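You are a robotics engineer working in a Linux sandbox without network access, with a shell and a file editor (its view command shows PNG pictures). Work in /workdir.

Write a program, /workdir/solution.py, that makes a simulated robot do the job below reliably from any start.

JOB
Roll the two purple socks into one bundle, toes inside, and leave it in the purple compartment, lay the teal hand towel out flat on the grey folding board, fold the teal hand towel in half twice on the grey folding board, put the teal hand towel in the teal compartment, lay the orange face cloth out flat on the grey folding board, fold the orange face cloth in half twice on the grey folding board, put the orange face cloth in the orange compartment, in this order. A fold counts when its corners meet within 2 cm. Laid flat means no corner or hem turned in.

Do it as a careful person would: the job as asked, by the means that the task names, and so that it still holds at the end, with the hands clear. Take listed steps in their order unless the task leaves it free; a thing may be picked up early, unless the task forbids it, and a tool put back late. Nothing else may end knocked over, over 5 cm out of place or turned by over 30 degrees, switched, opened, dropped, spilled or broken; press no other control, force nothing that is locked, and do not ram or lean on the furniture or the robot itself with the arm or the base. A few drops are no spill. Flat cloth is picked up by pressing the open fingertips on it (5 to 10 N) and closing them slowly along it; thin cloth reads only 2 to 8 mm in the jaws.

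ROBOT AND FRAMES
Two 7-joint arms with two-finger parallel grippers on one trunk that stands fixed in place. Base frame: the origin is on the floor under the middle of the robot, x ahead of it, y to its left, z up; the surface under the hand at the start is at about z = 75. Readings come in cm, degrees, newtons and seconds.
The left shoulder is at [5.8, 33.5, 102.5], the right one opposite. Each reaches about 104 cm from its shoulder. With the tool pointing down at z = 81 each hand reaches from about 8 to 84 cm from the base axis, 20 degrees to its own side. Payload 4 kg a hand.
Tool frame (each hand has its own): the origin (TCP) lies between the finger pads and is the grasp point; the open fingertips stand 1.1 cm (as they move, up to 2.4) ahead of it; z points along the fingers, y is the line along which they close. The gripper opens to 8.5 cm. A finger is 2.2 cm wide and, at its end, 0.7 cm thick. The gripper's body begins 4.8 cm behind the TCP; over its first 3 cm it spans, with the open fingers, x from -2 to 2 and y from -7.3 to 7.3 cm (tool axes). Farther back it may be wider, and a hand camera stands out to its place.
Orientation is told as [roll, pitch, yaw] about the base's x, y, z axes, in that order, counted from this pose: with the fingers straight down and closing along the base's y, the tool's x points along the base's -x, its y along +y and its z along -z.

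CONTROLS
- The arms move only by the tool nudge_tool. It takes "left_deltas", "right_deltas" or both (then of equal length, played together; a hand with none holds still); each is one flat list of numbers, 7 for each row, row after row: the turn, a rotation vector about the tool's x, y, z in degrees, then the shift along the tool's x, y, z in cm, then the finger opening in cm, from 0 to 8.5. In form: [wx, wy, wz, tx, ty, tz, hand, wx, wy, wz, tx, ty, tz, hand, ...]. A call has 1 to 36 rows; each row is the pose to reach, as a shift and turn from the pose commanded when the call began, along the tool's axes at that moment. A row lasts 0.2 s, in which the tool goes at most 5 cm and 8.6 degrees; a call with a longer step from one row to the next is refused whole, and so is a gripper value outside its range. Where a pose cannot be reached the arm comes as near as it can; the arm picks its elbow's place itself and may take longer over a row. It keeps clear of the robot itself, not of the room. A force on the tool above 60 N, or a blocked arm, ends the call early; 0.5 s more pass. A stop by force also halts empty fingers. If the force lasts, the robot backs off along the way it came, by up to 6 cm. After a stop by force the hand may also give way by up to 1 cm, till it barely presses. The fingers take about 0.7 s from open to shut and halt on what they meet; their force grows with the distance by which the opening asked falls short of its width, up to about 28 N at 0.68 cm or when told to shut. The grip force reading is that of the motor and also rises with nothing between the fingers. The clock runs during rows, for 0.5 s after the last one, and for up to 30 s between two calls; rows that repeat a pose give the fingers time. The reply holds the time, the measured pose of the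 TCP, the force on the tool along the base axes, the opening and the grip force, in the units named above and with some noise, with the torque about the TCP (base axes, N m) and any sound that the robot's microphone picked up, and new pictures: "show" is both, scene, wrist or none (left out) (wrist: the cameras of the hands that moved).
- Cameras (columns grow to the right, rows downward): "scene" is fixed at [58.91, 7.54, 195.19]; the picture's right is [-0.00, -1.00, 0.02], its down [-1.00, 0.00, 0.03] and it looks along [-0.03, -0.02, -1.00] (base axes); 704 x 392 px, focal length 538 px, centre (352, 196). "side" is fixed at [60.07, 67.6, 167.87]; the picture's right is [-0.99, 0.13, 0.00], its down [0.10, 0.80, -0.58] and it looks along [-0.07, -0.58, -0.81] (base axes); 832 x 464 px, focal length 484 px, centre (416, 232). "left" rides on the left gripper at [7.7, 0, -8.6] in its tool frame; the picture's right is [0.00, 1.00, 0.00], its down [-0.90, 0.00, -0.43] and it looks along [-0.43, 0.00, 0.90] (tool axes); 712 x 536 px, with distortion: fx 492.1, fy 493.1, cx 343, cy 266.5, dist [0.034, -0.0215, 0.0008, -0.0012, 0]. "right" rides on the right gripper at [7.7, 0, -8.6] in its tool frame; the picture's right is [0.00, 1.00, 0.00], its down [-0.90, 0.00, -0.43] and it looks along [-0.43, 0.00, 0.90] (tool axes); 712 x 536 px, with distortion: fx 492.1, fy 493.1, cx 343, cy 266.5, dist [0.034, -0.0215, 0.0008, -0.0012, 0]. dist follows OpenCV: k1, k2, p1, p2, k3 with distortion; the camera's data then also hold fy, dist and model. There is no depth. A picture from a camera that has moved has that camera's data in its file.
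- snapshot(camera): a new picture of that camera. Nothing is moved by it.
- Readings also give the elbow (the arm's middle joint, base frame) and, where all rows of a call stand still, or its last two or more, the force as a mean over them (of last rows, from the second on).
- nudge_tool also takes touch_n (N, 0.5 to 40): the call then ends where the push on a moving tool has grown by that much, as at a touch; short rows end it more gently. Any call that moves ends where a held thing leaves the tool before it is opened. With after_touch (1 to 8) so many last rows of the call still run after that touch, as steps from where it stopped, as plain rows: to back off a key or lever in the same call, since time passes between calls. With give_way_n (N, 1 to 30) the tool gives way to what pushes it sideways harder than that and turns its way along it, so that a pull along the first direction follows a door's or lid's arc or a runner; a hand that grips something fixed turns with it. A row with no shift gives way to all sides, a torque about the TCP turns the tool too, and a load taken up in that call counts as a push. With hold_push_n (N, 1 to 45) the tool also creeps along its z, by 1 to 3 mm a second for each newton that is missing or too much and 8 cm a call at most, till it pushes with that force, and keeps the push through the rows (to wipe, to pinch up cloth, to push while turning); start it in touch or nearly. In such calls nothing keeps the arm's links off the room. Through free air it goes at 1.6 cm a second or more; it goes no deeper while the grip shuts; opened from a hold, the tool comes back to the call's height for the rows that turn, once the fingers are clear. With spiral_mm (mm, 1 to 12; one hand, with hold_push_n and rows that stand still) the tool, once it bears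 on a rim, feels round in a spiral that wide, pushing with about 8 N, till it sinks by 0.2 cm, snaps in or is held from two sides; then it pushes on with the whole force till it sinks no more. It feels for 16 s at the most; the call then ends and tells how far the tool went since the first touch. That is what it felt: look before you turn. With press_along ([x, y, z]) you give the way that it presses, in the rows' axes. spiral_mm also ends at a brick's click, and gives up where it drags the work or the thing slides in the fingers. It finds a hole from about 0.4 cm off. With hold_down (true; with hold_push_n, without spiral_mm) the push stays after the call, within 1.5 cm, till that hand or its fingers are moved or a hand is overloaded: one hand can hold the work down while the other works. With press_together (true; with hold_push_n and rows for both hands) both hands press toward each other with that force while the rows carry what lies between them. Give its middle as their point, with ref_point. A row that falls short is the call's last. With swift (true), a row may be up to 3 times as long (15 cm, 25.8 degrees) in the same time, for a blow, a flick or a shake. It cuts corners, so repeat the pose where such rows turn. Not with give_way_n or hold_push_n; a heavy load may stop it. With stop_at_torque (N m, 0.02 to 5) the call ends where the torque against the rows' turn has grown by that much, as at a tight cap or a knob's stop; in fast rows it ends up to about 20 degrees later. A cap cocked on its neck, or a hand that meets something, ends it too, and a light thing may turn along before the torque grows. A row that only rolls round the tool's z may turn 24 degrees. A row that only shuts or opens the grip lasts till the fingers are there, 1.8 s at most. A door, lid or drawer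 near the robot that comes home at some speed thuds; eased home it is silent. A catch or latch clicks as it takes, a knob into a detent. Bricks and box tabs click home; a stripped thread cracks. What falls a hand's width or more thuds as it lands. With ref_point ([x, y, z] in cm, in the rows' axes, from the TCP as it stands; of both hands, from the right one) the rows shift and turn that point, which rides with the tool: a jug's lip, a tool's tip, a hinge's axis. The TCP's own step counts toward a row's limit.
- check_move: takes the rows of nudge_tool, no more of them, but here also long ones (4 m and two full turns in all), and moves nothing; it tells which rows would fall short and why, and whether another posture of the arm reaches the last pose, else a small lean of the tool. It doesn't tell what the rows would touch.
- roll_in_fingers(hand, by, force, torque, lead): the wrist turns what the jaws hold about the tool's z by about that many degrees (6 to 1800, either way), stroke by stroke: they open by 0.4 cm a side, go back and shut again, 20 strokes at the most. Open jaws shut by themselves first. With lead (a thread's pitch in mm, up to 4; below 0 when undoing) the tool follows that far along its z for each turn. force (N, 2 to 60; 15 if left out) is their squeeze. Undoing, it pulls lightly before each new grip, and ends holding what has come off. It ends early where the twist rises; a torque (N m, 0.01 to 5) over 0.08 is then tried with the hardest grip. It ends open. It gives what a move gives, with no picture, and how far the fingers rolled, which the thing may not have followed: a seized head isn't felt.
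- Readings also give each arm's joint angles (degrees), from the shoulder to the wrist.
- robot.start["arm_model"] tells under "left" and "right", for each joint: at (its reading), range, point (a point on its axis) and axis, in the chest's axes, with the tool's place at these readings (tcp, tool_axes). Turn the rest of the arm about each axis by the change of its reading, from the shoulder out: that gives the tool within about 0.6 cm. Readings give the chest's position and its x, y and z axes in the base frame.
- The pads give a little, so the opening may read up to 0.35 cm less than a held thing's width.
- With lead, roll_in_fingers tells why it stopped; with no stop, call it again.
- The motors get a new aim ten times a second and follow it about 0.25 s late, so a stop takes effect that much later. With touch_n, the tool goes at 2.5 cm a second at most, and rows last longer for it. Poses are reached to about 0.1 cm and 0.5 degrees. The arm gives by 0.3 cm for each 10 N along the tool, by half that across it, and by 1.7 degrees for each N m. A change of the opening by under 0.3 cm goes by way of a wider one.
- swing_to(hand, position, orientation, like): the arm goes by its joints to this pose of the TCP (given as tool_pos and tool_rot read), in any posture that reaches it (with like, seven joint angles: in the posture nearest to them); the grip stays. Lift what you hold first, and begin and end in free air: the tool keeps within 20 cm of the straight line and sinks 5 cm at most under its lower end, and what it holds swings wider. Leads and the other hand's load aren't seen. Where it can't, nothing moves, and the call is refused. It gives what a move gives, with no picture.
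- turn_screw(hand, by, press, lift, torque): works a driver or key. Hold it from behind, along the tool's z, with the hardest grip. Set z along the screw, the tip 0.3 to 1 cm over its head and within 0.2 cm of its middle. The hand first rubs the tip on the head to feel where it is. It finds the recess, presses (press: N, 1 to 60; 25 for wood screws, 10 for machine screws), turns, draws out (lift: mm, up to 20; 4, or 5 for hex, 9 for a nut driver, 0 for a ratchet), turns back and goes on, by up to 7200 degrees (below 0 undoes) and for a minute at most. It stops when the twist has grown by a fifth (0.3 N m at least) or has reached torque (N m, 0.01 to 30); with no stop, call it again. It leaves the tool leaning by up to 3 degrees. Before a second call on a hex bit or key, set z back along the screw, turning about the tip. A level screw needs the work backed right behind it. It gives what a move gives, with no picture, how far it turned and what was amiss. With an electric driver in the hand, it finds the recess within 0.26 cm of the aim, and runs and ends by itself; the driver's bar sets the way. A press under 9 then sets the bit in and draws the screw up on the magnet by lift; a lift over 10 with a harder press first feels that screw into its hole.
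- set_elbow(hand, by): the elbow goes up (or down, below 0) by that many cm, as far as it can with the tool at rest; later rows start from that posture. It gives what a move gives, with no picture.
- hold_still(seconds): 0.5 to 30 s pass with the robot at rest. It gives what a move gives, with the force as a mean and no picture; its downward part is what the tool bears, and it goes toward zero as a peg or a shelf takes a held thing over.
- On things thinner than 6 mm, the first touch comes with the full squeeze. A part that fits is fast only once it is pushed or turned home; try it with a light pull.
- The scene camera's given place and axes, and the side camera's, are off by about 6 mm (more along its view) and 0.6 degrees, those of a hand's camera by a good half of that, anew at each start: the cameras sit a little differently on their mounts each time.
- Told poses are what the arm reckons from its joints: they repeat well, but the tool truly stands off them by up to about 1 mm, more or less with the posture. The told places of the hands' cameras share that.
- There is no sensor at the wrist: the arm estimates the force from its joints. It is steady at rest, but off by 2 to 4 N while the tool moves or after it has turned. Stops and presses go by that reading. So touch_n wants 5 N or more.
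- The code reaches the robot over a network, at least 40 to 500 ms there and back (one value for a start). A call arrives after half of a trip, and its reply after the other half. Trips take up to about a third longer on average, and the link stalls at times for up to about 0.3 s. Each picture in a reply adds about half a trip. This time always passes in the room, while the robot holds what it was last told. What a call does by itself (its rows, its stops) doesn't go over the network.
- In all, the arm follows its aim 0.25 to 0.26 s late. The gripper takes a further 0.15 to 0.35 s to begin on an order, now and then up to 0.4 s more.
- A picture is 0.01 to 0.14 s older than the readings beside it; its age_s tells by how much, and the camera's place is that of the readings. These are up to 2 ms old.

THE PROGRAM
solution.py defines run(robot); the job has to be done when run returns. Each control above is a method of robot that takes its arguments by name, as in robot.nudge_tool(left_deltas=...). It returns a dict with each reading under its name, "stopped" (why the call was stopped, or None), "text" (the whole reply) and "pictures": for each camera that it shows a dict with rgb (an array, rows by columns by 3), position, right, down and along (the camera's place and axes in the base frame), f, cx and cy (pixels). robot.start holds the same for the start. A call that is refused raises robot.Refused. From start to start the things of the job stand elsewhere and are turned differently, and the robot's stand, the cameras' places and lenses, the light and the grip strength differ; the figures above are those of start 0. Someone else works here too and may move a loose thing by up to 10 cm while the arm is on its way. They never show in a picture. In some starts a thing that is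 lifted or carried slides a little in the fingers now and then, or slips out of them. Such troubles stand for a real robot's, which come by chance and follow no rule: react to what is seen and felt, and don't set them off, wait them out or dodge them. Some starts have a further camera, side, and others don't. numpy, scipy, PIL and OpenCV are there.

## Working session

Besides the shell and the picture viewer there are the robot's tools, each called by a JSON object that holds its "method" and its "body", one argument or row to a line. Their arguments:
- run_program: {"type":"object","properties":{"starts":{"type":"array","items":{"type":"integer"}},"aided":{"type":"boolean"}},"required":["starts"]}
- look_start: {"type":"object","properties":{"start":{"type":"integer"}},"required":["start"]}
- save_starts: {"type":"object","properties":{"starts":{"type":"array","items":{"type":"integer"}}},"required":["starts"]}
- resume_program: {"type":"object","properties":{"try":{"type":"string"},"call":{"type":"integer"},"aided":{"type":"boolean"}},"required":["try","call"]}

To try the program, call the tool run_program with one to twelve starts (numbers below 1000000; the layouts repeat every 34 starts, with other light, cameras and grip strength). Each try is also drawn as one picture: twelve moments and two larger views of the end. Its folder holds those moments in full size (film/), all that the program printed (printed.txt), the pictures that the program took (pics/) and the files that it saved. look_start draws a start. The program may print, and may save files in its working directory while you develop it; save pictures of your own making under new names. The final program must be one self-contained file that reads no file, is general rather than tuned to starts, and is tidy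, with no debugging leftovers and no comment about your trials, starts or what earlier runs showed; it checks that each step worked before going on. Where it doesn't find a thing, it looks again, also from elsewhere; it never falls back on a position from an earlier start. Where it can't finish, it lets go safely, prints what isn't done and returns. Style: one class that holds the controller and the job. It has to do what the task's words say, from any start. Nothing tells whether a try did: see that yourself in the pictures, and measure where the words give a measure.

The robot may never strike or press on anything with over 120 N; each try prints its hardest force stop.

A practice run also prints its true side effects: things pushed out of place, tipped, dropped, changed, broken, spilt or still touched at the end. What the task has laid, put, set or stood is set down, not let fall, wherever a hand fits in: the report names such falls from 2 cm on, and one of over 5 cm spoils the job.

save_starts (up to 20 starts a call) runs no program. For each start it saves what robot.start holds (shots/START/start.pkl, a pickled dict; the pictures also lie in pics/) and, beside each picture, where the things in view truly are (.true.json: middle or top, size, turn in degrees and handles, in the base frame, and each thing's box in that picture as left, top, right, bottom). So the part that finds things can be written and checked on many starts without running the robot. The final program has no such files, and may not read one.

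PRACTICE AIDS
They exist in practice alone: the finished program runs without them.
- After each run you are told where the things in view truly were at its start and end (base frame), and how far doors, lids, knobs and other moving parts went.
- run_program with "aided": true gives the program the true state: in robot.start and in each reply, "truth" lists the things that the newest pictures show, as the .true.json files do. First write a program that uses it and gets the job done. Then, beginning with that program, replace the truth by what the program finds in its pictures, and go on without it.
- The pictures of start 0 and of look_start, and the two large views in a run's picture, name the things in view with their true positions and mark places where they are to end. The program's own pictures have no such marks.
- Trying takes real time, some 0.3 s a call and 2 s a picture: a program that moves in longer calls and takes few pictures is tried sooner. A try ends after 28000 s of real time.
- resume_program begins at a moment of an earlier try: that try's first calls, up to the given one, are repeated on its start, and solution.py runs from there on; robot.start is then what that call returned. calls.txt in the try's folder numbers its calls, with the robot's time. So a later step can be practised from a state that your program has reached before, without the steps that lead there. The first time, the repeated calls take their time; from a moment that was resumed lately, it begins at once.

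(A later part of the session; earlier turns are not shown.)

```bash
cd /workdir/dev; cat a_head.py b_arm.py
```

```text
"""Roll a pair of socks, fold two cloths and sort all three into their compartments.

All places are in the folding board's frame: the origin on the middle of its top,
u away from the robot, v to the left, z up, in cm.
"""
import re

import cv2
import numpy as np
from scipy import ndimage, optimize
from scipy.spatial.transform import Rotation

HANDS = ('left', 'right')
SIDE = {'left': 1, 'right': -1}
OPEN = 8.5
UP = np.array([0.0, 0.0, 1.0])
DOWN = np.diag([-1.0, 1.0, -1.0])
CAMERA = np.array([7.7, 0.0, -8.6])
CAMERA_AIM = np.array([-0.43, 0.0, 0.903])
POSTURE = (0, 35, -20, 80, 0, 70)

MAT = (18.5, 21.45)
BACK = 19.6
FLOOR = -0.7
CLOTH_SIZE = {'teal': (39.5, 24.5), 'orange': (24.5, 24.5)}
HAND_HULL = ((0, 5.0, -6, 1.5), (0, -5.0, -6, 1.5), (7.7, 0, -9, 3.5), (0, 0, -14, 5.0), (0, 0, -31, 6.5))

CELL = 0.1
U, V = np.meshgrid(np.arange(24, -26, -CELL), np.arange(64, -64, -CELL), indexing='ij')
GRID = np.stack([U, V, 0 * U], -1)
ON_MAT = (np.abs(U) < MAT[0] - 0.6) & (np.abs(V) < MAT[1] - 0.6)
AT_BOARD = (np.abs(U) < MAT[0] + 5.5) & (np.abs(V) < MAT[1] + 3)


class GaveUp(Exception):
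    pass


def vec(*values):
    return np.array(values, float)


def at(point, z):
    return vec(point[0], point[1], z)


def length(v):
    return float(np.linalg.norm(v))


def unit(v):
    return v / max(length(v), 1e-9)


def way(degrees):
    return vec(np.cos(np.radians(degrees)), np.sin(np.radians(degrees)), 0)


def heading(v):
    return float(np.degrees(np.arctan2(v[1], v[0])))


def wrap(degrees, around=0.0, period=360.0):
    return (degrees - around + period / 2) % period - period / 2 + around


def turn(axis, degrees):
    return Rotation.from_rotvec(unit(axis) * np.radians(degrees)).as_matrix()


def tilt(toward, degrees):
    """The turn that makes downward fingers point toward a heading."""
    return turn(way(toward - 90), degrees)


def attitude(yaw, lean=0.0, toward=0.0):
    return tilt(toward, lean) @ turn(UP, yaw) @ DOWN


def angle_between(a, b):
    return float(np.degrees(Rotation.from_matrix(a.T @ b).magnitude()))


def tip_ahead(opening):
    return 2.4 - 1.3 * (opening / OPEN) ** 2


def over(tip, axes, opening):
    """The TCP that puts the fingertips' middle over tip and their lowest edge at its height."""
    low = 1.0 * abs(axes[2, 0]) + (opening / 2 + 0.6) * abs(axes[2, 1])
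    return tip + low * UP - tip_ahead(opening) * axes[:, 2]


def cell(points):
    """The plan's rows and columns at these points."""
    return tuple(np.clip(np.round((GRID[0, 0, k] - points[..., k]) / CELL).astype(int), 0, U.shape[k] - 1) for k in (0, 1))


def disc(radius):
    size = 2 * round(radius / CELL) + 1
    return cv2.getStructuringElement(cv2.MORPH_ELLIPSE, (size, size))


def morph(mask, how, radius):
    return cv2.morphologyEx(mask.astype('u1'), how, disc(radius)) > 0


def area(mask):
    return float(mask.sum()) * CELL ** 2


def blobs(mask, least):
    """The mask's connected parts of at least that area, holes filled, the largest first."""
    labels, count = ndimage.label(mask)
    sizes = np.bincount(labels.ravel(), minlength=count + 1)[1:] * CELL ** 2
    return [ndimage.binary_fill_holes(labels == k + 1) for k in np.argsort(-sizes) if sizes[k] >= least]


def resample(line, step):
    run = np.r_[0, np.cumsum(np.linalg.norm(np.diff(line, axis=0), axis=1))]
    return np.stack([np.interp(np.arange(0, run[-1], step), run, column) for column in line.T], -1)


def outline(mask):
    """The mask's rim, anticlockwise, one point a millimetre."""
    rim = max(cv2.findContours(mask.astype('u1'), cv2.RETR_EXTERNAL, cv2.CHAIN_APPROX_NONE)[0], key=len)[:, 0]
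    rim = ndimage.gaussian_filter1d(GRID[rim[:, 1], rim[:, 0]], 1.5, axis=0, mode='wrap')
    rim = resample(np.vstack([rim, rim[:1]]), 0.1)
    return rim if np.cross(rim, np.roll(rim, -1, 0))[:, 2].sum() > 0 else rim[::-1]


def box(mask):
    """The corners of a roughly oblong mask: near left, near right, far right, far left."""
    rim = outline(mask)
    yaw = wrap(cv2.minAreaRect(rim[:, :2].astype('f4'))[2], 0, 90)
    return np.array([rim[np.argmax(rim @ way(yaw + a))] + 0.15 * way(yaw + a) for a in (135, 225, 315, 45)])


class Job:
    def __init__(self, robot):
        self.robot = robot
        self.state = dict(robot.start)
        self.grip = {hand: OPEN for hand in HANDS}
        self.origin, self.axes = np.zeros(3), np.eye(3)
        self.mount = {hand: np.zeros(6) for hand in HANDS}
        self.white = {}
        self.bins = {}
        self.last_held, self.missed, self.lays = [], [], 0

    # Arms

    def pos(self, hand):
        return self.axes.T @ (vec(*self.state[hand + '_tool_pos']) - self.origin)

    def rot(self, hand):
        told = Rotation.from_euler('xyz', self.state[hand + '_tool_rot'], degrees=True)
        return self.axes.T @ told.as_matrix() @ DOWN

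    def tip(self, hand):
        return self.pos(hand) + tip_ahead(self.grip[hand]) * self.rot(hand)[:, 2]

    def holds(self, hand):
        return self.grip[hand] == 0 and self.state[hand + '_opening'] > 0.09

    def local(self, *point):
        return self.axes.T @ (vec(*point) - self.origin)

    def shoulder(self, hand):
        return self.local(6.0, 33.5 * SIDE[hand], 102.5)

    def nearer_hand(self, *points):
        return min(HANDS, key=lambda hand: max(length(p - self.shoulder(hand)) for p in points))

    def wrist_yaw(self, hand, yaw, period=360.0):
        """The yaw that equals this one and lies in the middle of what the wrist can turn."""
        middle = 150 if period == 360 else 75
        return wrap(yaw, middle * SIDE[hand] - heading(self.axes[:, 0]), period)

    def reaches(self, hand, point, axes):
        """Whether the arm gets there: elbow up, wrist neither straight nor at its stop, hand clear of the wall."""
        if any(point[0] + axes[0] @ ball[:3] + ball[3] > BACK for ball in HAND_HULL):
            return False
        arm = point - 31.0 * axes[:, 2] - self.shoulder(hand)
        span = length(arm)
        if not 30 < span < 71.5 or length(arm - 42 * UP) < 37:
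            return False
        along = arm / span
        rise = unit(UP - along * along[2])
        bend = np.arccos((span ** 2 + 31.4 ** 2 - 42.1 ** 2) / (2 * span * 31.4))
        forearm = along * np.cos(bend) - rise * np.sin(bend)
        beneath = -along * np.sin(bend) - rise * np.cos(bend)
        return forearm @ axes[:, 2] > -0.3 and beneath @ axes[:, 2] > 0.2

    def fit(self, hand, tip, axes, opening=0.0):
        """A pose with the fingertips at tip, leaning only as far from axes as the arm's reach demands."""
        outward = heading(tip - self.shoulder(hand))
        for lean in range(0, 64, 2):
            leans = [turn(axes[:, 1], s * lean) for s in (1, -1)] + [tilt(outward, s * max(lean - 8, 0)) for s in (1, -1)]
            for option in leans:
                pose = over(tip, option @ axes, opening), option @ axes
                if self.reaches(hand, *pose):
                    return pose
        axes = tilt(outward, 50) @ axes
        return over(tip, axes, opening), axes

    def call(self, name, **args):
        reply = getattr(self.robot, name)(**args)
        self.state.update(reply, pictures=reply.get('pictures') or {})
        return reply

    def move(self, paths, step=4.6, spin=8.2, show=None, retries=3, **options):
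        """Take the hands through their waypoints (position, axes, opening; None or nothing keeps one)."""
        now = {h: (self.pos(h), self.rot(h), self.grip[h]) for h in paths}
        base, rows = dict(now), {h: [] for h in paths}
        for k in range(max(map(len, paths.values()))):
            goal, count = {}, 1
            for h, path in paths.items():
                given = (tuple(path[k]) if k < len(path) else ()) + (None,) * 3
                goal[h] = tuple(old if new is None else new for old, new in zip(now[h], given))
                count = max(count, length(goal[h][0] - now[h][0]) / step, angle_between(now[h][1], goal[h][1]) / spin)
            count = int(np.ceil(count - 1e-6))
            for h in paths:
                (p0, r0, g0), (p1, r1, g1) = now[h], goal[h]
                swing = Rotation.from_matrix(r0.T @ r1).as_rotvec()
                for f in np.arange(1, count + 1) / count:
                    rows[h].append((p0 + f * (p1 - p0), r0 @ Rotation.from_rotvec(f * swing).as_matrix(), g0 + f * (g1 - g0)))
            now = goal
        total, first = len(next(iter(rows.values()))), 0
        while first < total:
            last = first + 1
            while last < min(total, first + 36) and all(angle_between(base[h][1], rows[h][last][1]) < 170 for h in paths):
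                last += 1
            args = dict(options, show=show) if show and last == total else dict(options)
            for h in paths:
                p0, r0, _ = base[h]
                flat = []
                for p, r, g in rows[h][first:last]:
                    flat += [*Rotation.from_matrix(r0.T @ r).as_rotvec(degrees=True), *(r0.T @ (p - p0)), np.clip(g, 0, OPEN)]
                args[h + '_deltas'] = [round(float(x), 4) for x in flat]
                base[h] = rows[h][last - 1]
                self.grip[h] = base[h][2]
            stopped = self.call('nudge_tool', **args)['stopped']
            if stopped:
                row = re.search(r'row (\d+)', stopped)
                done = min(first + int(row.group(1)), last) - 1 if row else first
                for h in paths:
                    self.grip[h] = rows[h][done][2]
                if 'left the tool' not in stopped or not retries:
                    return False
                rest = {h: rows[h][done:] for h in paths}
                if 'hold_push_n' in options:
                    rest = {h: [(at(p, self.pos(h)[2]), r, g) for p, r, g in rest[h]] for h in paths}
                return self.move(rest, step * 1.02, spin * 1.02, show, retries - 1, **options)
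            if any(length(self.pos(h) - base[h][0]) > 2.5 for h in paths):
                return False
            first = last
        return True

    def swing(self, hand, point, axes):
        """Go by the joints to a pose, in the posture that leaves the arm the most room."""
        world = self.axes @ axes
        yaw = wrap(heading(world[:, 1]) - 90, 150 * SIDE[hand])
        try:
            self.call('swing_to', hand=hand, position=(self.axes @ point + self.origin).tolist(),
                      orientation=Rotation.from_matrix(world @ DOWN).as_euler('xyz', degrees=True).tolist(),
                      like=[*POSTURE, 150 - yaw * SIDE[hand]])
        except self.robot.Refused:
            return False
        return True

    def wound_up(self, hand):
        joints = self.state[hand + '_joint angles']
        yaw = wrap(heading((self.axes @ self.rot(hand))[:, 1]) - 90, 150 * SIDE[hand])
        return (abs(joints[2] - POSTURE[2]) > 55 or abs(joints[4]) > 80 or joints[5] < 0
                or abs(joints[6] + yaw * SIDE[hand] - 150) > 130)

    def travel(self, poses, clear=11.0, show=None):
        """Bring empty hands to these poses (position, axes, opening), passing well above the table."""
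        paths = {}
        for h, (point, axes, opening) in poses.items():
            here, held = self.pos(h), self.rot(h)
            start, end = at(here, max(here[2], clear)), at(point, max(point[2], clear))
            yaws = [self.wrist_yaw(h, heading(r[:, 1]) - 90) for r in (held, axes)]
            half = (yaws[1] - yaws[0]) / 2
            one, other = turn(UP, half) @ held, turn(UP, -half) @ axes
            upright = Rotation.from_matrix([one, other]).mean().as_matrix()
            aim = unit(held[:, 2] + axes[:, 2])
            normal = np.cross(upright[:, 2], aim)
            midway = turn(normal + 1e-9, np.degrees(np.arcsin(min(length(normal), 1)))) @ upright
            paths[h] = [(start,), ((start + end) / 2, midway, opening), (end, axes), (point,), ()]
        arrived = self.move(paths, step=9, spin=17, swift=True, show=show)
        astray = [h for h in poses if self.wound_up(h) or length(self.pos(h) - poses[h][0]) > 1
                  or angle_between(self.rot(h), poses[h][1]) > 4]
        if astray or not arrived:
            for h in astray:
                if self.pos(h)[2] < clear + 4:
                    self.move({h: [(at(self.pos(h), clear + 4),)]})
                self.swing(h, at(poses[h][0], max(poses[h][0][2], clear + 4)), poses[h][1])
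            arrived = self.move({h: [poses[h], ()] for h in poses}, show=show)
        return arrived

    def pinch(self, grips, watch=None, push=7.5):
        """Press the open fingertips on cloth and close them; grips: tip, axes, opening and a shift while closing.

        With watch (colour, mask) it first looks whether the thing still lies as it was seen.
        """
        poses = {h: self.fit(h, tip, axes, width) for h, (tip, axes, width, _) in grips.items()}
        if not self.travel({h: (p + 7 * UP, r, grips[h][2]) for h, (p, r) in poses.items()}, show='wrist' if watch else None):
            return False
        if watch and self.moved(list(grips), *watch):
            return False
        if not self.move({h: [(p + 2 * UP,), (p + 0.9 * UP,), (p + 0.3 * UP,)] for h, (p, r) in poses.items()}, step=3):
            return False
        paths = {}
        for h, (_, _, width, shift) in grips.items():
            closing = [(self.pos(h) + f * shift, None, (1 - f) * width) for f in np.arange(1, 8) / 7]
            paths[h] = [()] * 4 + closing + [()] * 2
        self.move(paths, hold_push_n=push, show='wrist')
        return all(self.holds(h) for h in grips)

    def let_go(self, hands, width=3.0, shift=0 * UP, away=0 * UP):
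        """Open while shifting, slide off and rise."""
        paths = {}
        for h in hands:
            p = self.pos(h) + shift
            paths[h] = [(p - shift / 2, None, width / 2), (p, None, width), (), (), (p + away + 0.6 * UP,), (p + 1.2 * away + 3 * UP,),
                        (p + 1.2 * away + 6 * UP,)]
        self.move(paths, step=3)
```

```bash
cd /workdir/dev; cat c_see.py
```

```text
    # Pictures

    def camera(self, name, corrected=True):
        """A camera's last picture with its place and axes (right, down, along) in the board's frame."""
        picture = self.state['pictures'][name]
        axes = self.axes.T @ np.stack([picture[k] for k in ('right', 'down', 'along')], 1)
        place = self.local(*picture['position'])
        if corrected and name in self.mount:
            place, axes = self.remounted(place, axes, self.mount[name])
        return picture, place, axes

    @staticmethod
    def remounted(place, axes, error):
        return place + axes @ error[:3], axes @ Rotation.from_rotvec(error[3:], degrees=True).as_matrix()

    def sample(self, name, points, corrected=True):
        """What a camera shows at these points: log colour, and how steeply each is seen (0 where it isn't)."""
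        picture, place, axes = self.camera(name, corrected)
        rays = (points - place).astype('f4')
        x, y, depth = np.moveaxis(rays @ axes.astype('f4'), -1, 0)
        x, y = (np.clip(k / np.maximum(depth, 1e-3), -3, 3) for k in (x, y))
        r2 = x * x + y * y
        seen = (depth > 1) & (r2 < 2.5)
        if name in HANDS:
            seen &= (y < 0.09) | (np.abs(x) < 0.27) & (self.grip[name] > 8)
        if 'dist' in picture:
            k1, k2, p1, p2, k3 = map(float, picture['dist'])
            q = 1 + r2 * (k1 + r2 * (k2 + r2 * k3))
            x, y = x * q + 2 * p1 * x * y + p2 * (r2 + 2 * x * x), y * q + p1 * (r2 + 2 * y * y) + 2 * p2 * x * y
        col, row = picture['cx'] + picture['f'] * x, picture['cy'] + picture.get('fy', picture['f']) * y
        height, width = picture['rgb'].shape[:2]
        seen &= (col > 1) & (col < width - 2) & (row > 1) & (row < height - 2)
        smooth = cv2.GaussianBlur(picture['rgb'].astype('f4'), (0, 0), 0.7)
        colour = np.log(cv2.remap(smooth, col.astype('f4'), row.astype('f4'), cv2.INTER_LINEAR) + 4)
        return colour - self.white.get(name, 0), seen * -rays[..., 2] / np.linalg.norm(rays, axis=-1)

    def chart(self, cameras, z, anew=True):
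        """Join the cameras' last pictures into one plan of the table at height z, with the mat's grey as zero."""
        if anew:
            self.plan, self.steep, self.crease = np.zeros(GRID.shape, 'f4'), np.zeros(U.shape, 'f4'), np.zeros(U.shape, 'f4')
        for name in cameras:
            colour, steep = self.sample(name, GRID + z * UP)
            better = steep > self.steep
            self.plan[better] = colour[better]
            self.crease[better] = ndimage.gaussian_gradient_magnitude(colour.mean(-1), 1.0)[better] / CELL
            self.steep = np.maximum(self.steep, steep)
        self.seen = self.steep > 0

    def tints(self):
        r, g, b = np.moveaxis(cv2.GaussianBlur(self.plan, (0, 0), 0.8), -1, 0)
        return r - g, b - g, g

    def coloured(self, colour):
        """Where the plan shows the colour of the socks or of one of the cloths."""
        red, blue, light = self.tints()
        if colour == 'purple':
            mask = (red + blue > 0.3) & (red > 0.05) & (blue > 0.12)
        elif colour == 'orange':
            mask = (red - blue > np.where(ON_MAT, 0.5, 0.8)) & (red > 0.2)
        else:
            mask = (red < -0.2) & (blue > -0.25)
        mask = morph(mask & self.seen & (light > -2.2), cv2.MORPH_OPEN, 0.15)
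        if colour == 'teal' and mask.any():
            mask |= morph(mask, cv2.MORPH_CLOSE, 1.5) & (light > np.median(light[mask]) + 0.12)
        return mask

    def eye(self, hand, target, height):
        """A pose from which the hand's camera looks at target, from straight above if the arm reaches."""
        target, yaw = at(target, 0), 90 * SIDE[hand]
        outward = heading(target - self.shoulder(hand))
        for lean in sorted(range(-30, 66, 3), key=abs):
            axes = tilt(outward, lean) @ attitude(yaw, 25.5, -yaw)
            point = target - axes @ (height * CAMERA_AIM + CAMERA)
            if self.reaches(hand, point, axes):
                break
        return point, axes, OPEN

    def park(self, hand):
        return self.eye(hand, vec(np.clip(self.local(52, 0, 0)[0], -12, 0), 33 * SIDE[hand]), 38)

    def look(self, z, targets=(vec(-2, 18), vec(-2, -18)), height=39.0):
        """Chart the board with both hands' cameras."""
        self.travel({h: self.eye(h, target, height) for h, target in zip(HANDS, targets)}, show='wrist')
        self.need_pictures(HANDS)
        self.chart(HANDS, z)

    def look_at(self, hand, target, z, height=36.0, anew=True):
        """Chart a place with one hand's camera; the other hand makes room."""
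        poses = {h: self.eye(h, target, height) if h == hand else self.park(h) for h in HANDS}
        self.travel(poses, show='wrist')
        self.need_pictures([hand])
        self.chart([hand], z, anew)

    def need_pictures(self, cameras):
        pictures = dict(self.state.get('pictures') or {})
        for name in cameras:
            if name not in pictures:
                pictures.update(self.call('snapshot', camera=name)['pictures'])
        self.state['pictures'] = pictures

    def moved(self, hands, colour, mask):
        """Whether the hands' cameras show a thing to lie otherwise than in mask."""
        self.need_pictures(hands)
        self.chart(hands, 0.6)
        near = np.zeros(U.shape, bool)
        for h in hands:
            near |= np.linalg.norm(GRID - at(self.tip(h), 0), axis=-1) < 8
        return area(morph((self.coloured(colour) != mask) & near & self.seen, cv2.MORPH_OPEN, 0.8)) > 6

    # Finding the board and the compartments

    def survey(self):
        for hand in HANDS:
            if self.wound_up(hand):
                self.swing(hand, self.pos(hand), self.rot(hand))
        self.state['pictures'] = self.robot.start['pictures']
        if not self.spot_board():
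            for hand in HANDS:
                self.swing(hand, vec(38, 48 * SIDE[hand], 108), attitude(45 * SIDE[hand]))
            self.state['pictures'] = {}
            self.need_pictures(self.robot.start['pictures'])
            if not self.spot_board():
                raise GaveUp('the folding board was not found')
        self.touch_board()
        self.calibrate()

    def spot_board(self):
        """Find roughly, by the fixed cameras, a grey oblong with purple on it and wood round it."""
        x, y = np.meshgrid(np.arange(0, 130, 0.5), np.arange(-110, 130, 0.5), indexing='ij')
        fixed = [name for name in self.state['pictures'] if name not in HANDS]
        warm, purple = np.zeros(x.shape, 'f4'), np.zeros(x.shape, 'f4')
        for name in fixed:
            colour, steep = self.sample(name, np.stack([x, y, 0 * x + 76], -1))
            r, g, b = np.moveaxis(colour, -1, 0)
            warm += (r - b > 0.2) * (steep > 0) / len(fixed)
            purple += (r + b - 2 * g > 0.3) * (b > g) * (steep > 0) / len(fixed)
        best = (0.0,)
        dx, dy = np.meshgrid(*[np.arange(-32, 32.1, 0.5)] * 2, indexing='ij')
        for yaw in range(-88, 90, 2):
            c, s, _ = way(yaw)
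            out = np.maximum(np.abs(dx * c + dy * s) - MAT[0], np.abs(dy * c - dx * s) - MAT[1]) + 0.5
            ring, brim, inside = ((k / k.sum()).astype('f4') for k in ((out > 0) & (out < 2.5), (out <= 0) & (out > -2.5), out <= 0))
            score = cv2.filter2D(warm, -1, ring - brim - inside) + cv2.filter2D(purple, -1, inside)
            k = np.unravel_index(np.argmax(score), score.shape)
            best = max(best, (float(score[k]), x[k], y[k], yaw))
        self.spot_score = best[0]
        if best[0] < 0.45:
            return False
        self.origin, self.axes = vec(best[1], best[2], 76), turn(UP, best[3])
        for name in fixed:
            self.balance(name)
        self.chart(fixed[:1], 0)
        return True

    def balance(self, name):
        """Take the colour in which a camera shows the mat as its white."""
        self.white.pop(name, None)
        colour, steep = self.sample(name, GRID[::5, ::5])
        r, g, b = np.moveaxis(colour, -1, 0)
        grey = ON_MAT[::5, ::5] & (steep > 0) & (np.abs(r + b - 2 * g) < 0.15) & (r - b < 0.15) & (g > 4)
        if grey.sum() > 50:
            self.white[name] = np.median(colour[grey], 0)

    def touch_board(self):
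        """Feel the board's height on a bare spot."""
        bare = ndimage.distance_transform_edt(ON_MAT & ~self.coloured('purple')) * CELL
        hand = self.nearer_hand(0 * UP)
        spot = GRID.reshape(-1, 3)[np.argmax(np.minimum(bare, 5) - 0.01 * np.linalg.norm(GRID - self.shoulder(hand), axis=-1))]
        point, axes = self.fit(hand, spot + 2.5 * UP, attitude(90 * SIDE[hand]))
        self.travel({h: (point + 2 * UP, axes, 0) if h == hand else self.park(h) for h in HANDS})
        self.move({hand: [(point,), (), ()]})
        if not self.move({hand: [(point - 6 * UP,)]}, step=0.3, touch_n=7):
            self.move({hand: [()] * 4}, hold_push_n=5)
            self.origin[2] += (self.pos(hand) - over(0 * UP, self.rot(hand), 0))[2]

    def mat_edges(self, hand):
        """Rays, in the camera's axes, to the mat's edges: for each edge its normal and the rays."""
        _, place, axes = self.camera(hand, False)
        across, found = np.arange(-3, 3.01, 0.05), []
        for k in range(4):
            normal, along = way(90 * k), way(90 * k + 90)
            feet = MAT[k % 2] * normal + np.arange(3 - MAT[1 - k % 2], MAT[1 - k % 2] - 3, 0.5)[:, None] * along
            colour, steep = self.sample(hand, feet[:, None] + across[:, None] * normal, False)
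            warmth = ndimage.gaussian_filter1d(colour[..., 0] - colour[..., 2], 1.0, axis=1)
            points = []
            for foot, profile, seen in zip(feet, warmth, steep > 0):
                i = np.argmax(profile > 0.28)
                if 12 < i < len(across) - 8 and seen[i - 12:i + 8].all() and np.abs(profile[i - 12:i - 6]).max() < 0.1:
                    points.append(foot + np.interp(0.28, profile[i - 1:i + 1], across[i - 1:i + 1]) * normal)
            if len(points) > 8:
                found.append((hand, place, axes, k, (np.array(points) - place) @ axes))
        return found

    def calibrate(self):
        """Fit the board's place and the mounting errors of the hands' cameras to the mat's edges in several views."""
        edges = []
        for view in range(3):
            if view == 0:
                poses = {h: self.eye(h, vec(-2, 16 * SIDE[h]), 39) for h in HANDS}
            else:
                poses = {h: (*self.fit(h, vec((-1, -12)[view - 1], 17 * SIDE[h], 18), attitude((180, 20)[view - 1] * SIDE[h]), OPEN), OPEN)
                         for h in HANDS}
            self.travel(poses, show='wrist')
            self.need_pictures(HANDS)
            for h in HANDS:
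                if view == 0:
                    self.balance(h)
                edges += self.mat_edges(h)
        if len({edge[3] for edge in edges}) < 4:
            raise GaveUp('the edges of the folding board were not found')

        def misfit(x):
            parts = [np.r_[8 * (x[3:5] - MAT), x[5:]] * 0.28]
            for hand, place, axes, k, rays in edges:
                place, axes = self.remounted(place, axes, x[5:11] if hand == 'left' else x[11:])
                rays = rays @ axes.T
                hits = place - rays * place[2] / rays[:, 2:]
                parts.append((hits - at(x, 0)) @ way(90 * k + x[2]) - x[3 + k % 2])
            return np.concatenate(parts)

        self.fitted = optimize.least_squares(misfit, np.r_[0, 0, 0, MAT, np.zeros(12)], loss='soft_l1', f_scale=0.08)
        x = self.fitted.x
        self.mount = {'left': x[5:11], 'right': x[11:]}
        self.origin, self.axes = self.origin + self.axes @ at(x, 0), self.axes @ turn(UP, x[2])

    def compartments(self):
        """The floors of the three compartments in the plan, by colour."""
        red, blue, light = self.tints()
        floors = {'purple': (red + blue > 0.35) & (blue > 0.15), 'teal': (red < -0.3) & (blue > -0.25),
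                  'orange': (red - blue > 1.0)}
        found = {}
        for colour, mask in floors.items():
            for part in blobs(morph(mask & self.seen & ~AT_BOARD, cv2.MORPH_OPEN, 0.5), 100):
                _, size, _ = cv2.minAreaRect(outline(part)[:, :2].astype('f4'))
                if area(part) > 0.8 * size[0] * size[1]:
                    found.setdefault(colour, []).append(box(part))
        return found

    def find_sorter(self):
        """Find the three compartments that lie side by side: by a fixed camera or a hand's, then from close by."""
        def side_by_side():
            found = self.compartments()
            for purple in found.get('purple', []):
                near = {c: min(found[c], key=lambda k: length(k.mean(0) - purple.mean(0))) for c in found}
                if len(near) == 3 and all(length(k.mean(0) - purple.mean(0)) < 24 for k in near.values()):
                    return near
            return None

        self.need_pictures(['scene'])
        self.balance('scene')
        self.chart(['scene'], FLOOR)
        rough = side_by_side()
        places = [(np.min(list(rough.values()), (0, 1)) + np.max(list(rough.values()), (0, 1))) / 2] if rough else []
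        for place in places + [vec(0, -42, 0), vec(0, 42, 0)]:
            hand = self.nearer_hand(place)
            for u in (-8.5, 8.5):
                self.look_at(hand, place + vec(u, 2 * SIDE[hand], 0), FLOOR, 40, anew=u < 0)
            self.bins = side_by_side() or rough
            if self.bins:
                return
        raise GaveUp('the compartments were not found')
```

```bash
cd /workdir/dev; cat d_socks.py; cat dev.py e6.py; cat build.sh
```

```text
    # Socks

    @staticmethod
    def sock_ends(mask):
        """The toe and the cuff of a sock: for each the middle of the end and the direction into the sock."""
        points, ends = GRID[mask][::3], []
        end = points.mean(0)
        for _ in range(2):
            end = points[np.argmax(np.linalg.norm(points - end, axis=1))]
            near = points[np.linalg.norm(points - end, axis=1) < 17]
            inward = unit(near.mean(0) - end)
            for _ in range(5):
                depth = (near - end) @ inward
                first, second = (near[np.abs(depth - k) < 1.5].mean(0) for k in (6, 12))
                inward = unit(second - first)
            depth = (near - first) @ inward
            ends.append((np.sum(depth < depth.min() + 2), first + depth.min() * inward, inward))
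        return [end[1:] for end in sorted(ends, key=lambda end: end[0])]

    def stack_socks(self):
        """Lay the farther sock on the nearer one; gives the toe end and the heading of the foot."""
        for _ in range(5):
            self.look(0.3)
            purple = self.coloured('purple')
            socks = blobs(purple & AT_BOARD, 120)
            if not socks:
                continue
            if len(socks) == 1:
                toe, _ = self.sock_ends(socks[0])
                return toe[0], heading(toe[1])
            lower, upper = sorted(socks[:2], key=lambda mask: U[mask].mean())
            carry = GRID[lower].mean(0) - GRID[upper].mean(0)
            moves = []
            for source, goal, depth in zip(self.sock_ends(upper), self.sock_ends(lower), (5.5, 2.5)):
                aside = 2.6 * np.sign(np.cross(source[1], carry)[2])
                places = [end + depth * inward + aside * np.cross(UP, inward) for end, inward in (source, goal)]
                moves.append((*places, heading(source[1]), wrap(heading(goal[1]) - heading(source[1]))))
            moves = dict(zip(HANDS, sorted(moves, key=lambda m: -m[0][1])))
            grips = {h: (at(source, 0.3), attitude(self.wrist_yaw(h, along + 90, 180)), 2.5, 0 * UP)
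                     for h, (source, _, along, _) in moves.items()}
            if self.pinch(grips, ('purple', purple)):
                paths = {}
                for h, (_, goal, _, twist) in moves.items():
                    axes = turn(UP, twist) @ grips[h][1]
                    paths[h] = [(self.pos(h) + 4 * UP,), self.fit(h, at(goal, 4.2), axes), self.fit(h, at(goal, 1.0), axes)]
                self.move(paths, step=2.5)
            self.let_go(HANDS)
        raise GaveUp('the socks could not be laid on each other')

    def roll_socks(self, rear, course):
        """Turn the toe end over and over toward the cuffs; gives the bundle's place and the heading of the last turn."""
        hand = 'left' if way(course)[1] > 0 else 'right'
        anchor, turns = vec(np.clip(self.local(56, 0, 0)[0], -9, -4), -6 * SIDE[hand], 0), 0
        for _ in range(14):
            def square(course, lean=0.0):
                return attitude(course + 90 * SIDE[hand], lean, course + 180)

            view = at(rear + 4 * way(course) + 1.5 * way(course + 90 * SIDE[hand]), 15)
            self.travel({h: (*self.fit(h, view, square(course)), OPEN) if h == hand else self.park(h) for h in HANDS}, show='wrist')
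            self.need_pictures([hand])
            self.chart([hand], 0.8)
            socks = blobs(self.coloured('purple') & AT_BOARD, 20)
            if not socks:
                self.look(0.8)
                socks = blobs(self.coloured('purple') & AT_BOARD, 20)
                if not socks:
                    break
            points, ahead, across = GRID[socks[0]], way(course), way(course + 90)
            near = points[np.linalg.norm(points - rear, axis=1) < 6 + max(6, np.linalg.norm(points - rear, axis=1).min())] - rear
            depth = near @ ahead
            rear = rear + np.percentile(depth, 1) * ahead + (near[depth < np.percentile(depth, 1) + 3] @ across).mean() * across
            reach, width = 4.5 + 0.5 * turns, min(4.5 + 0.4 * turns, 7.5)
            hinge = rear + reach * ahead
            onward = (np.abs(np.linalg.norm(points - hinge, axis=1) - 7) < 1) & ((points - hinge) @ ahead > 2)
            if np.percentile((points - rear) @ ahead, 99) < reach + 4:
                return points.mean(0), course
            bend = np.clip(wrap(heading(points[onward].mean(0) - hinge) - course), -25, 25) if onward.sum() > 100 else 0.0
            if not self.pinch({hand: (rear + (width / 2 - 1) * ahead, square(course), width, 0 * UP)}, push=6):
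                self.let_go([hand])
                continue
            back = -np.clip((hinge - anchor) @ ahead, 0, reach) * ahead if abs(course) < 80 else 0 * UP
            held, hinge, onto = self.tip(hand) + back, hinge + back, way(course + bend)
            self.move({hand: [(self.pos(hand) + back + 1.2 * UP,),
                              self.fit(hand, at(0.6 * held + 0.4 * hinge, 0.6 * reach), square(course)),
                              self.fit(hand, at(hinge + 0.5 * onto, reach - 0.5), square(course + bend / 2, 8)),
                              self.fit(hand, at(hinge + (reach - 2) * onto, 0.5 + 0.3 * turns), square(course + bend, 15)), ()]}, step=2)
            self.let_go([hand], self.state[hand + '_opening'] + 2, 0.25 * UP, 3 * onto)
            rear, course, turns = hinge, course + bend, turns + 1
        raise GaveUp('the socks could not be rolled up')

    def stow_socks(self, place, course):
        """Carry the bundle to its compartment and set it down on its loose end."""
        goal = self.bins['purple'].mean(0)
        for _ in range(4):
            hand = self.nearer_hand(place, goal)
            self.look_at(hand, place, 2.0, 32)
            purple = self.coloured('purple')
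            parts = blobs(purple & AT_BOARD, 20)
            if not parts:
                continue
            place = GRID[parts[0]].mean(0)
            yaw = self.wrist_yaw(hand, course + 90, 180)
            if not self.pinch({hand: (at(place, 0.3), attitude(yaw), OPEN, 0 * UP)}, push=5):
                self.let_go([hand], OPEN)
                continue
            twist = wrap(90 - course, 0, 180)
            axes, trail = attitude(yaw + twist), way(course + twist)
            self.move({hand: [(self.pos(hand) + 8 * UP,), self.fit(hand, at(goal + 4 * trail, 8), axes),
                              self.fit(hand, at(goal + 2.5 * trail, 3.5), axes), self.fit(hand, at(goal, FLOOR + 0.4), axes), ()]}, step=3)
            self.let_go([hand], 7.0)
            self.look_at(hand, goal + vec(0, 4 * SIDE[hand], 0), 0.5, 30)
            return
        raise GaveUp('the sock bundle could not be put in its compartment')


import time, json, traceback
NAMES = {'teal': 'teal hand towel', 'orange': 'orange face cloth', 'purple': 'purple sock'}
class Dev(Job):
    def __init__(s, robot):
        s.t0 = time.time(); s.f = open('log.txt', 'w'); s.j = open('data.jsonl', 'w'); s.k = 0; s.n = 0; s.tr = {}; s.what = 'purple'; s.fresh = False; s.stage = ''
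        super().__init__(robot)
        s.keep(robot.start)
    def keep(s, r):
        new = {}
        for t in r.get('truth') or []:
            new.setdefault(t['name'] + ('T' if 'top' in t else ''), []).append(t)
        s.tr.update(new)
    def L(s, p): return (np.array(p, float) - s.origin) @ s.axes
    def true(s): return [dict(c=np.round(s.L(t['own_corners']), 2).tolist(), open=t['lies_open'], top=round(t['top_z'] - s.origin[2], 2)) for t in s.tr.get(NAMES[s.what], [])]
    def log(s, *a):
        with np.printoptions(precision=1, suppress=True, linewidth=250):
            print('[%5.1f %4d #%d]' % (s.state['clock'], time.time() - s.t0, s.n), *a, file=s.f, flush=True)
    def record(s, tag, **kw):
        T = s.true(); print(json.dumps(dict(tag=tag, stage=s.stage, what=s.what, k=s.k, n=s.n, true=T, P=getattr(s, 'P', None), **kw), default=lambda x: np.asarray(x).tolist()), file=s.j, flush=True)
        for t in T: s.log('TRUE', tag, 'd%d' % s.k, np.round(t['c'], 1).tolist(), 'open', t['open'], 'top %.1f' % t['top'])
    def note(s, tag, *a):
        s.log('NOTE', tag, *a)
        if tag in ('put', 'pinched', 'hanging'):
            for c, p in s.state['pictures'].items(): s.save(s.stage + tag + '_' + c, p['rgb'])
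            s.record(tag, tips={h: s.tip(h) for h in HANDS}, opening={h: s.state[h + '_opening'] for h in HANDS})
    def call(s, name, **args):
        r = super().call(name, **args); s.n += 1; s.keep(r)
        hs = [h for h in HANDS if h + '_deltas' in args or args.get('hand') == h]
        o = [' .', name[:5], ','.join(k for k in args if not k.endswith('deltas'))]
        for h in hs:
            o += [len(args.get(h + '_deltas', [])) // 7, h[0], s.pos(h), 'F', np.round(r[h + '_force']).astype(int), 'o%.2f' % r[h + '_opening'], 'j', ','.join('%d' % j for j in r[h + '_joint angles'])]
        s.log(*o)
        for l in r['text'].split('\n'):
            if l and not l.startswith(('stops so far', 'left_', 'right_', 'clock', 'chest', 'left joints', 'right joints', 'taken')): s.log('   !', l[:170])
        return r
    def save(s, tag, rgb, ext='jpg'):
        s.k += 1; cv2.imwrite('d%03d_%s.%s' % (s.k, tag, ext), np.ascontiguousarray(rgb[:, :, ::-1]))
    def save_plan(s, tag, v=0):
        s.ks = int(np.clip((64 - v - 27) / CELL, 0, 1280 - 540)); cv2.imwrite('c%03d.png' % (s.k + 1), np.clip(s.crease * 100, 0, 255).astype('u1')[:, s.ks:s.ks + 540])
        j = int(np.clip((64 - v - 27) / CELL, 0, 1280 - 540))
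        s.save(s.stage + tag, (np.clip(np.exp(s.plan) * 128, 1, 255) * s.seen[..., None]).astype('u1')[:, j:j + 540], 'png'); s.record(tag, col=j)
    def look(s, *a, **k): super().look(*a, **k); s.save_plan('look')
    def look_at(s, hand, target, *a, **k): super().look_at(hand, target, *a, **k); s.save_plan('at', target[1])
    def moved(s, *a):
        m = super().moved(*a)
        if m: s.log('MOVED'); s.save_plan('moved', s.tip(a[0][0])[1])
        return m
    def pinch(s, *a, **k):
        ok = super().pinch(*a, **k)
        if not ok:
            s.log('PINCH FAILED')
            for c, p in s.state['pictures'].items(): s.save('failed_' + c, p['rgb'])
        return ok
    def pick_pair(s, colour, mask):
        p = super().pick_pair(colour, mask)
        if p: s.log('pair', p[0]['place'][:2], '%.2f' % p[0]['merit'], p[0]['held'], p[1]['place'][:2], '%.2f' % p[1]['merit'], p[1]['held'], p[2]); s.record('pair', pair=[p[0]['place'], p[1]['place']], edge=p[2], held=s.last_held, missed=s.missed)
        return p
    def survey(s):
        super().survey()
        b = s.tr.get('grey folding boardT', [None])[0]
        s.log('SURVEY score %.2f' % s.spot_score, 'fit', np.round(s.fitted.x, 2).tolist(), 'rms %.3f' % np.sqrt(np.mean(s.fitted.fun[12:] ** 2)), len(s.fitted.fun))
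        if b: s.log('BOARD ERR', np.round(s.L(b['top']), 2).tolist(), round(wrap(b['yaw'] + 90 - heading(s.axes[:, 0])), 2))
    def find_sorter(s):
        super().find_sorter()
        for c, k in s.bins.items(): s.log('BIN', c, k.mean(0)[:2], k[:, :2].ravel())
    def clear(s):
        s.pinch({'left': (vec(0, 10, .3), attitude(0), 5.5, 0 * UP), 'right': (vec(7, -10, .3), attitude(0), 5.5, 0 * UP)})
        s.move({'left': [(vec(-4, 14, 30), attitude(20, 10, 0)), (vec(-4, 66, 30), attitude(60, 20, 45)), (None, None, 5), (), ()], 'right': [(vec(-6, -18, 26), attitude(0, 10, 0)), (vec(-12, -70, 26), attitude(-30)), (None, None, 5), (), ()]})
def draw(rng):
    c = lambda *a: a[rng.integers(len(a))]
    return dict(lay=dict(depth=2.4, drift=c(1, .5), height=c(.5, 1.0), shift=1, end=-13.0),
                first=dict(depth=c(2.1, 2.5), cant=4, drift=c(1, .5), height=c(.8, 1.2), short=0.2),
                second=dict(depth=c(2.6, 3.3, 4.3), cant=c(6, 12), drift=c(1, .4), height=c(1.5, 2.0), lean=c(0, 28), short=0.0, aside=5.0),
                stow=dict(depth=c(3.0, 4.2), drift=c(0, .5), height=1.0, lift=c(4.2, 6.5), lean=c(10, 22), short=1.2), fix=(c(0, 0, 1), c(0, 1), c(3, 6)))
def true_corners(s): return np.array(s.true()[0]['c'])
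def spreadof(c): return np.linalg.norm(c[:, None, :2] - c[None, :, :2], axis=-1).max()
def cycle(s, colour, rng):
    s.stage = 'flat'; K = s.flatten(colour); s.log('P', s.P); c0 = true_corners(s)
    order = [int(np.argmin(np.linalg.norm(c0 - k, axis=1))) for k in K]
    s.stage = 'f1'
    if not s.fold_first(colour, K): return False
    aims = (K[0] + vec(2, -1.5, 0), K[1] + vec(2, 1.5, 0))
    s.look(1.0, aims, 36); K1 = box(s.cloth(colour)); s.log('box', K1[:, :2].ravel())
    c = true_corners(s)[order]; e = [at(c[0] - c[3], 0), at(c[1] - c[2], 0)]; i = int(length(e[1]) > length(e[0]))
    s.log('F1ERR', e[0][:2], e[1][:2])
    if length(e[i]) > 4: return False
    if s.P['fix'][0] or length(e[i]) > 1.3:
        s.stage = 'x1'; s.log('STROKE', i, e[i][:2], s.P['fix'][2]); s.stroke(at(c[3 - i], 0) + vec(3, 3 * (2 * i - 1), 0), e[i], 0.9, s.P['fix'][2])
        s.look(1.0, aims, 36); K1 = box(s.cloth(colour)); c = true_corners(s)[order]; s.log('F1ERR', (c[0] - c[3])[:2], (c[1] - c[2])[:2])
    s.stage = 'f2'
    if not s.fold_second(colour, K1): return False
    aims = (K[0] + vec(2, -1, 0), (K1[0] + K1[2]) / 2 - vec(0, 1.5, 0))
    s.look(1.5, aims, 32); K2 = box(s.cloth(colour)); s.log('box', K2[:, :2].ravel())
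    c = true_corners(s)[order][[0, 3, 2, 1]]; s.log('F2ERR', (c[1:] - c[0])[:, :2].ravel(), 'spread %.2f' % spreadof(c))
    if spreadof(c) > 6: return False
    if s.P['fix'][1] or spreadof(c) > 2.5:
        e = at(c[:2].mean(0) - c[2:].mean(0), 0); e = e if length(e) > .6 else vec(0, .8, 0)
        s.stage = 'x2'; s.log('STROKE', e[:2], s.P['fix'][2]); s.stroke(at(c[3], 0) + vec(3.5, -3, 0), e, 1.8, s.P['fix'][2])
        s.look(1.5, aims, 32); K2 = box(s.cloth(colour)); c = true_corners(s)[order][[0, 3, 2, 1]]; s.log('F2ERR', (c[1:] - c[0])[:, :2].ravel(), 'spread %.2f' % spreadof(c))
    s.stage = 'stow'
    if not s.stow_cloth(colour, K2): return False
    c = true_corners(s)[order][[0, 3, 2, 1]]; s.log('STOWERR', (c[1:] - c[0])[:, :2].ravel(), 'spread %.2f' % spreadof(c), 'at', c[0])
    return True
def run(robot):
    s = Dev(robot); rng = np.random.default_rng(int(abs(robot.start['pictures']['scene']['position'][1]) * 100))
    try:
        s.survey(); s.find_sorter(); s.clear()
        for colour in ('teal', 'orange')[::1 if rng.random() < .6 else -1]:
            if s.state['clock'] > 480: break
            s.what = colour; s.P = draw(rng); s.stage = 'fetch'; s.fetch(colour)
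            while not cycle(s, colour, rng) and s.state['clock'] < 520: s.P = draw(rng)
    except Exception: s.log(traceback.format_exc())
#!/bin/bash
cd /workdir/dev; cat a_head.py b_arm.py c_see.py d_socks.py e_cloth.py $( [ -f f_job.py ] && echo f_job.py ) dev.py $1 > ../solution.py
```

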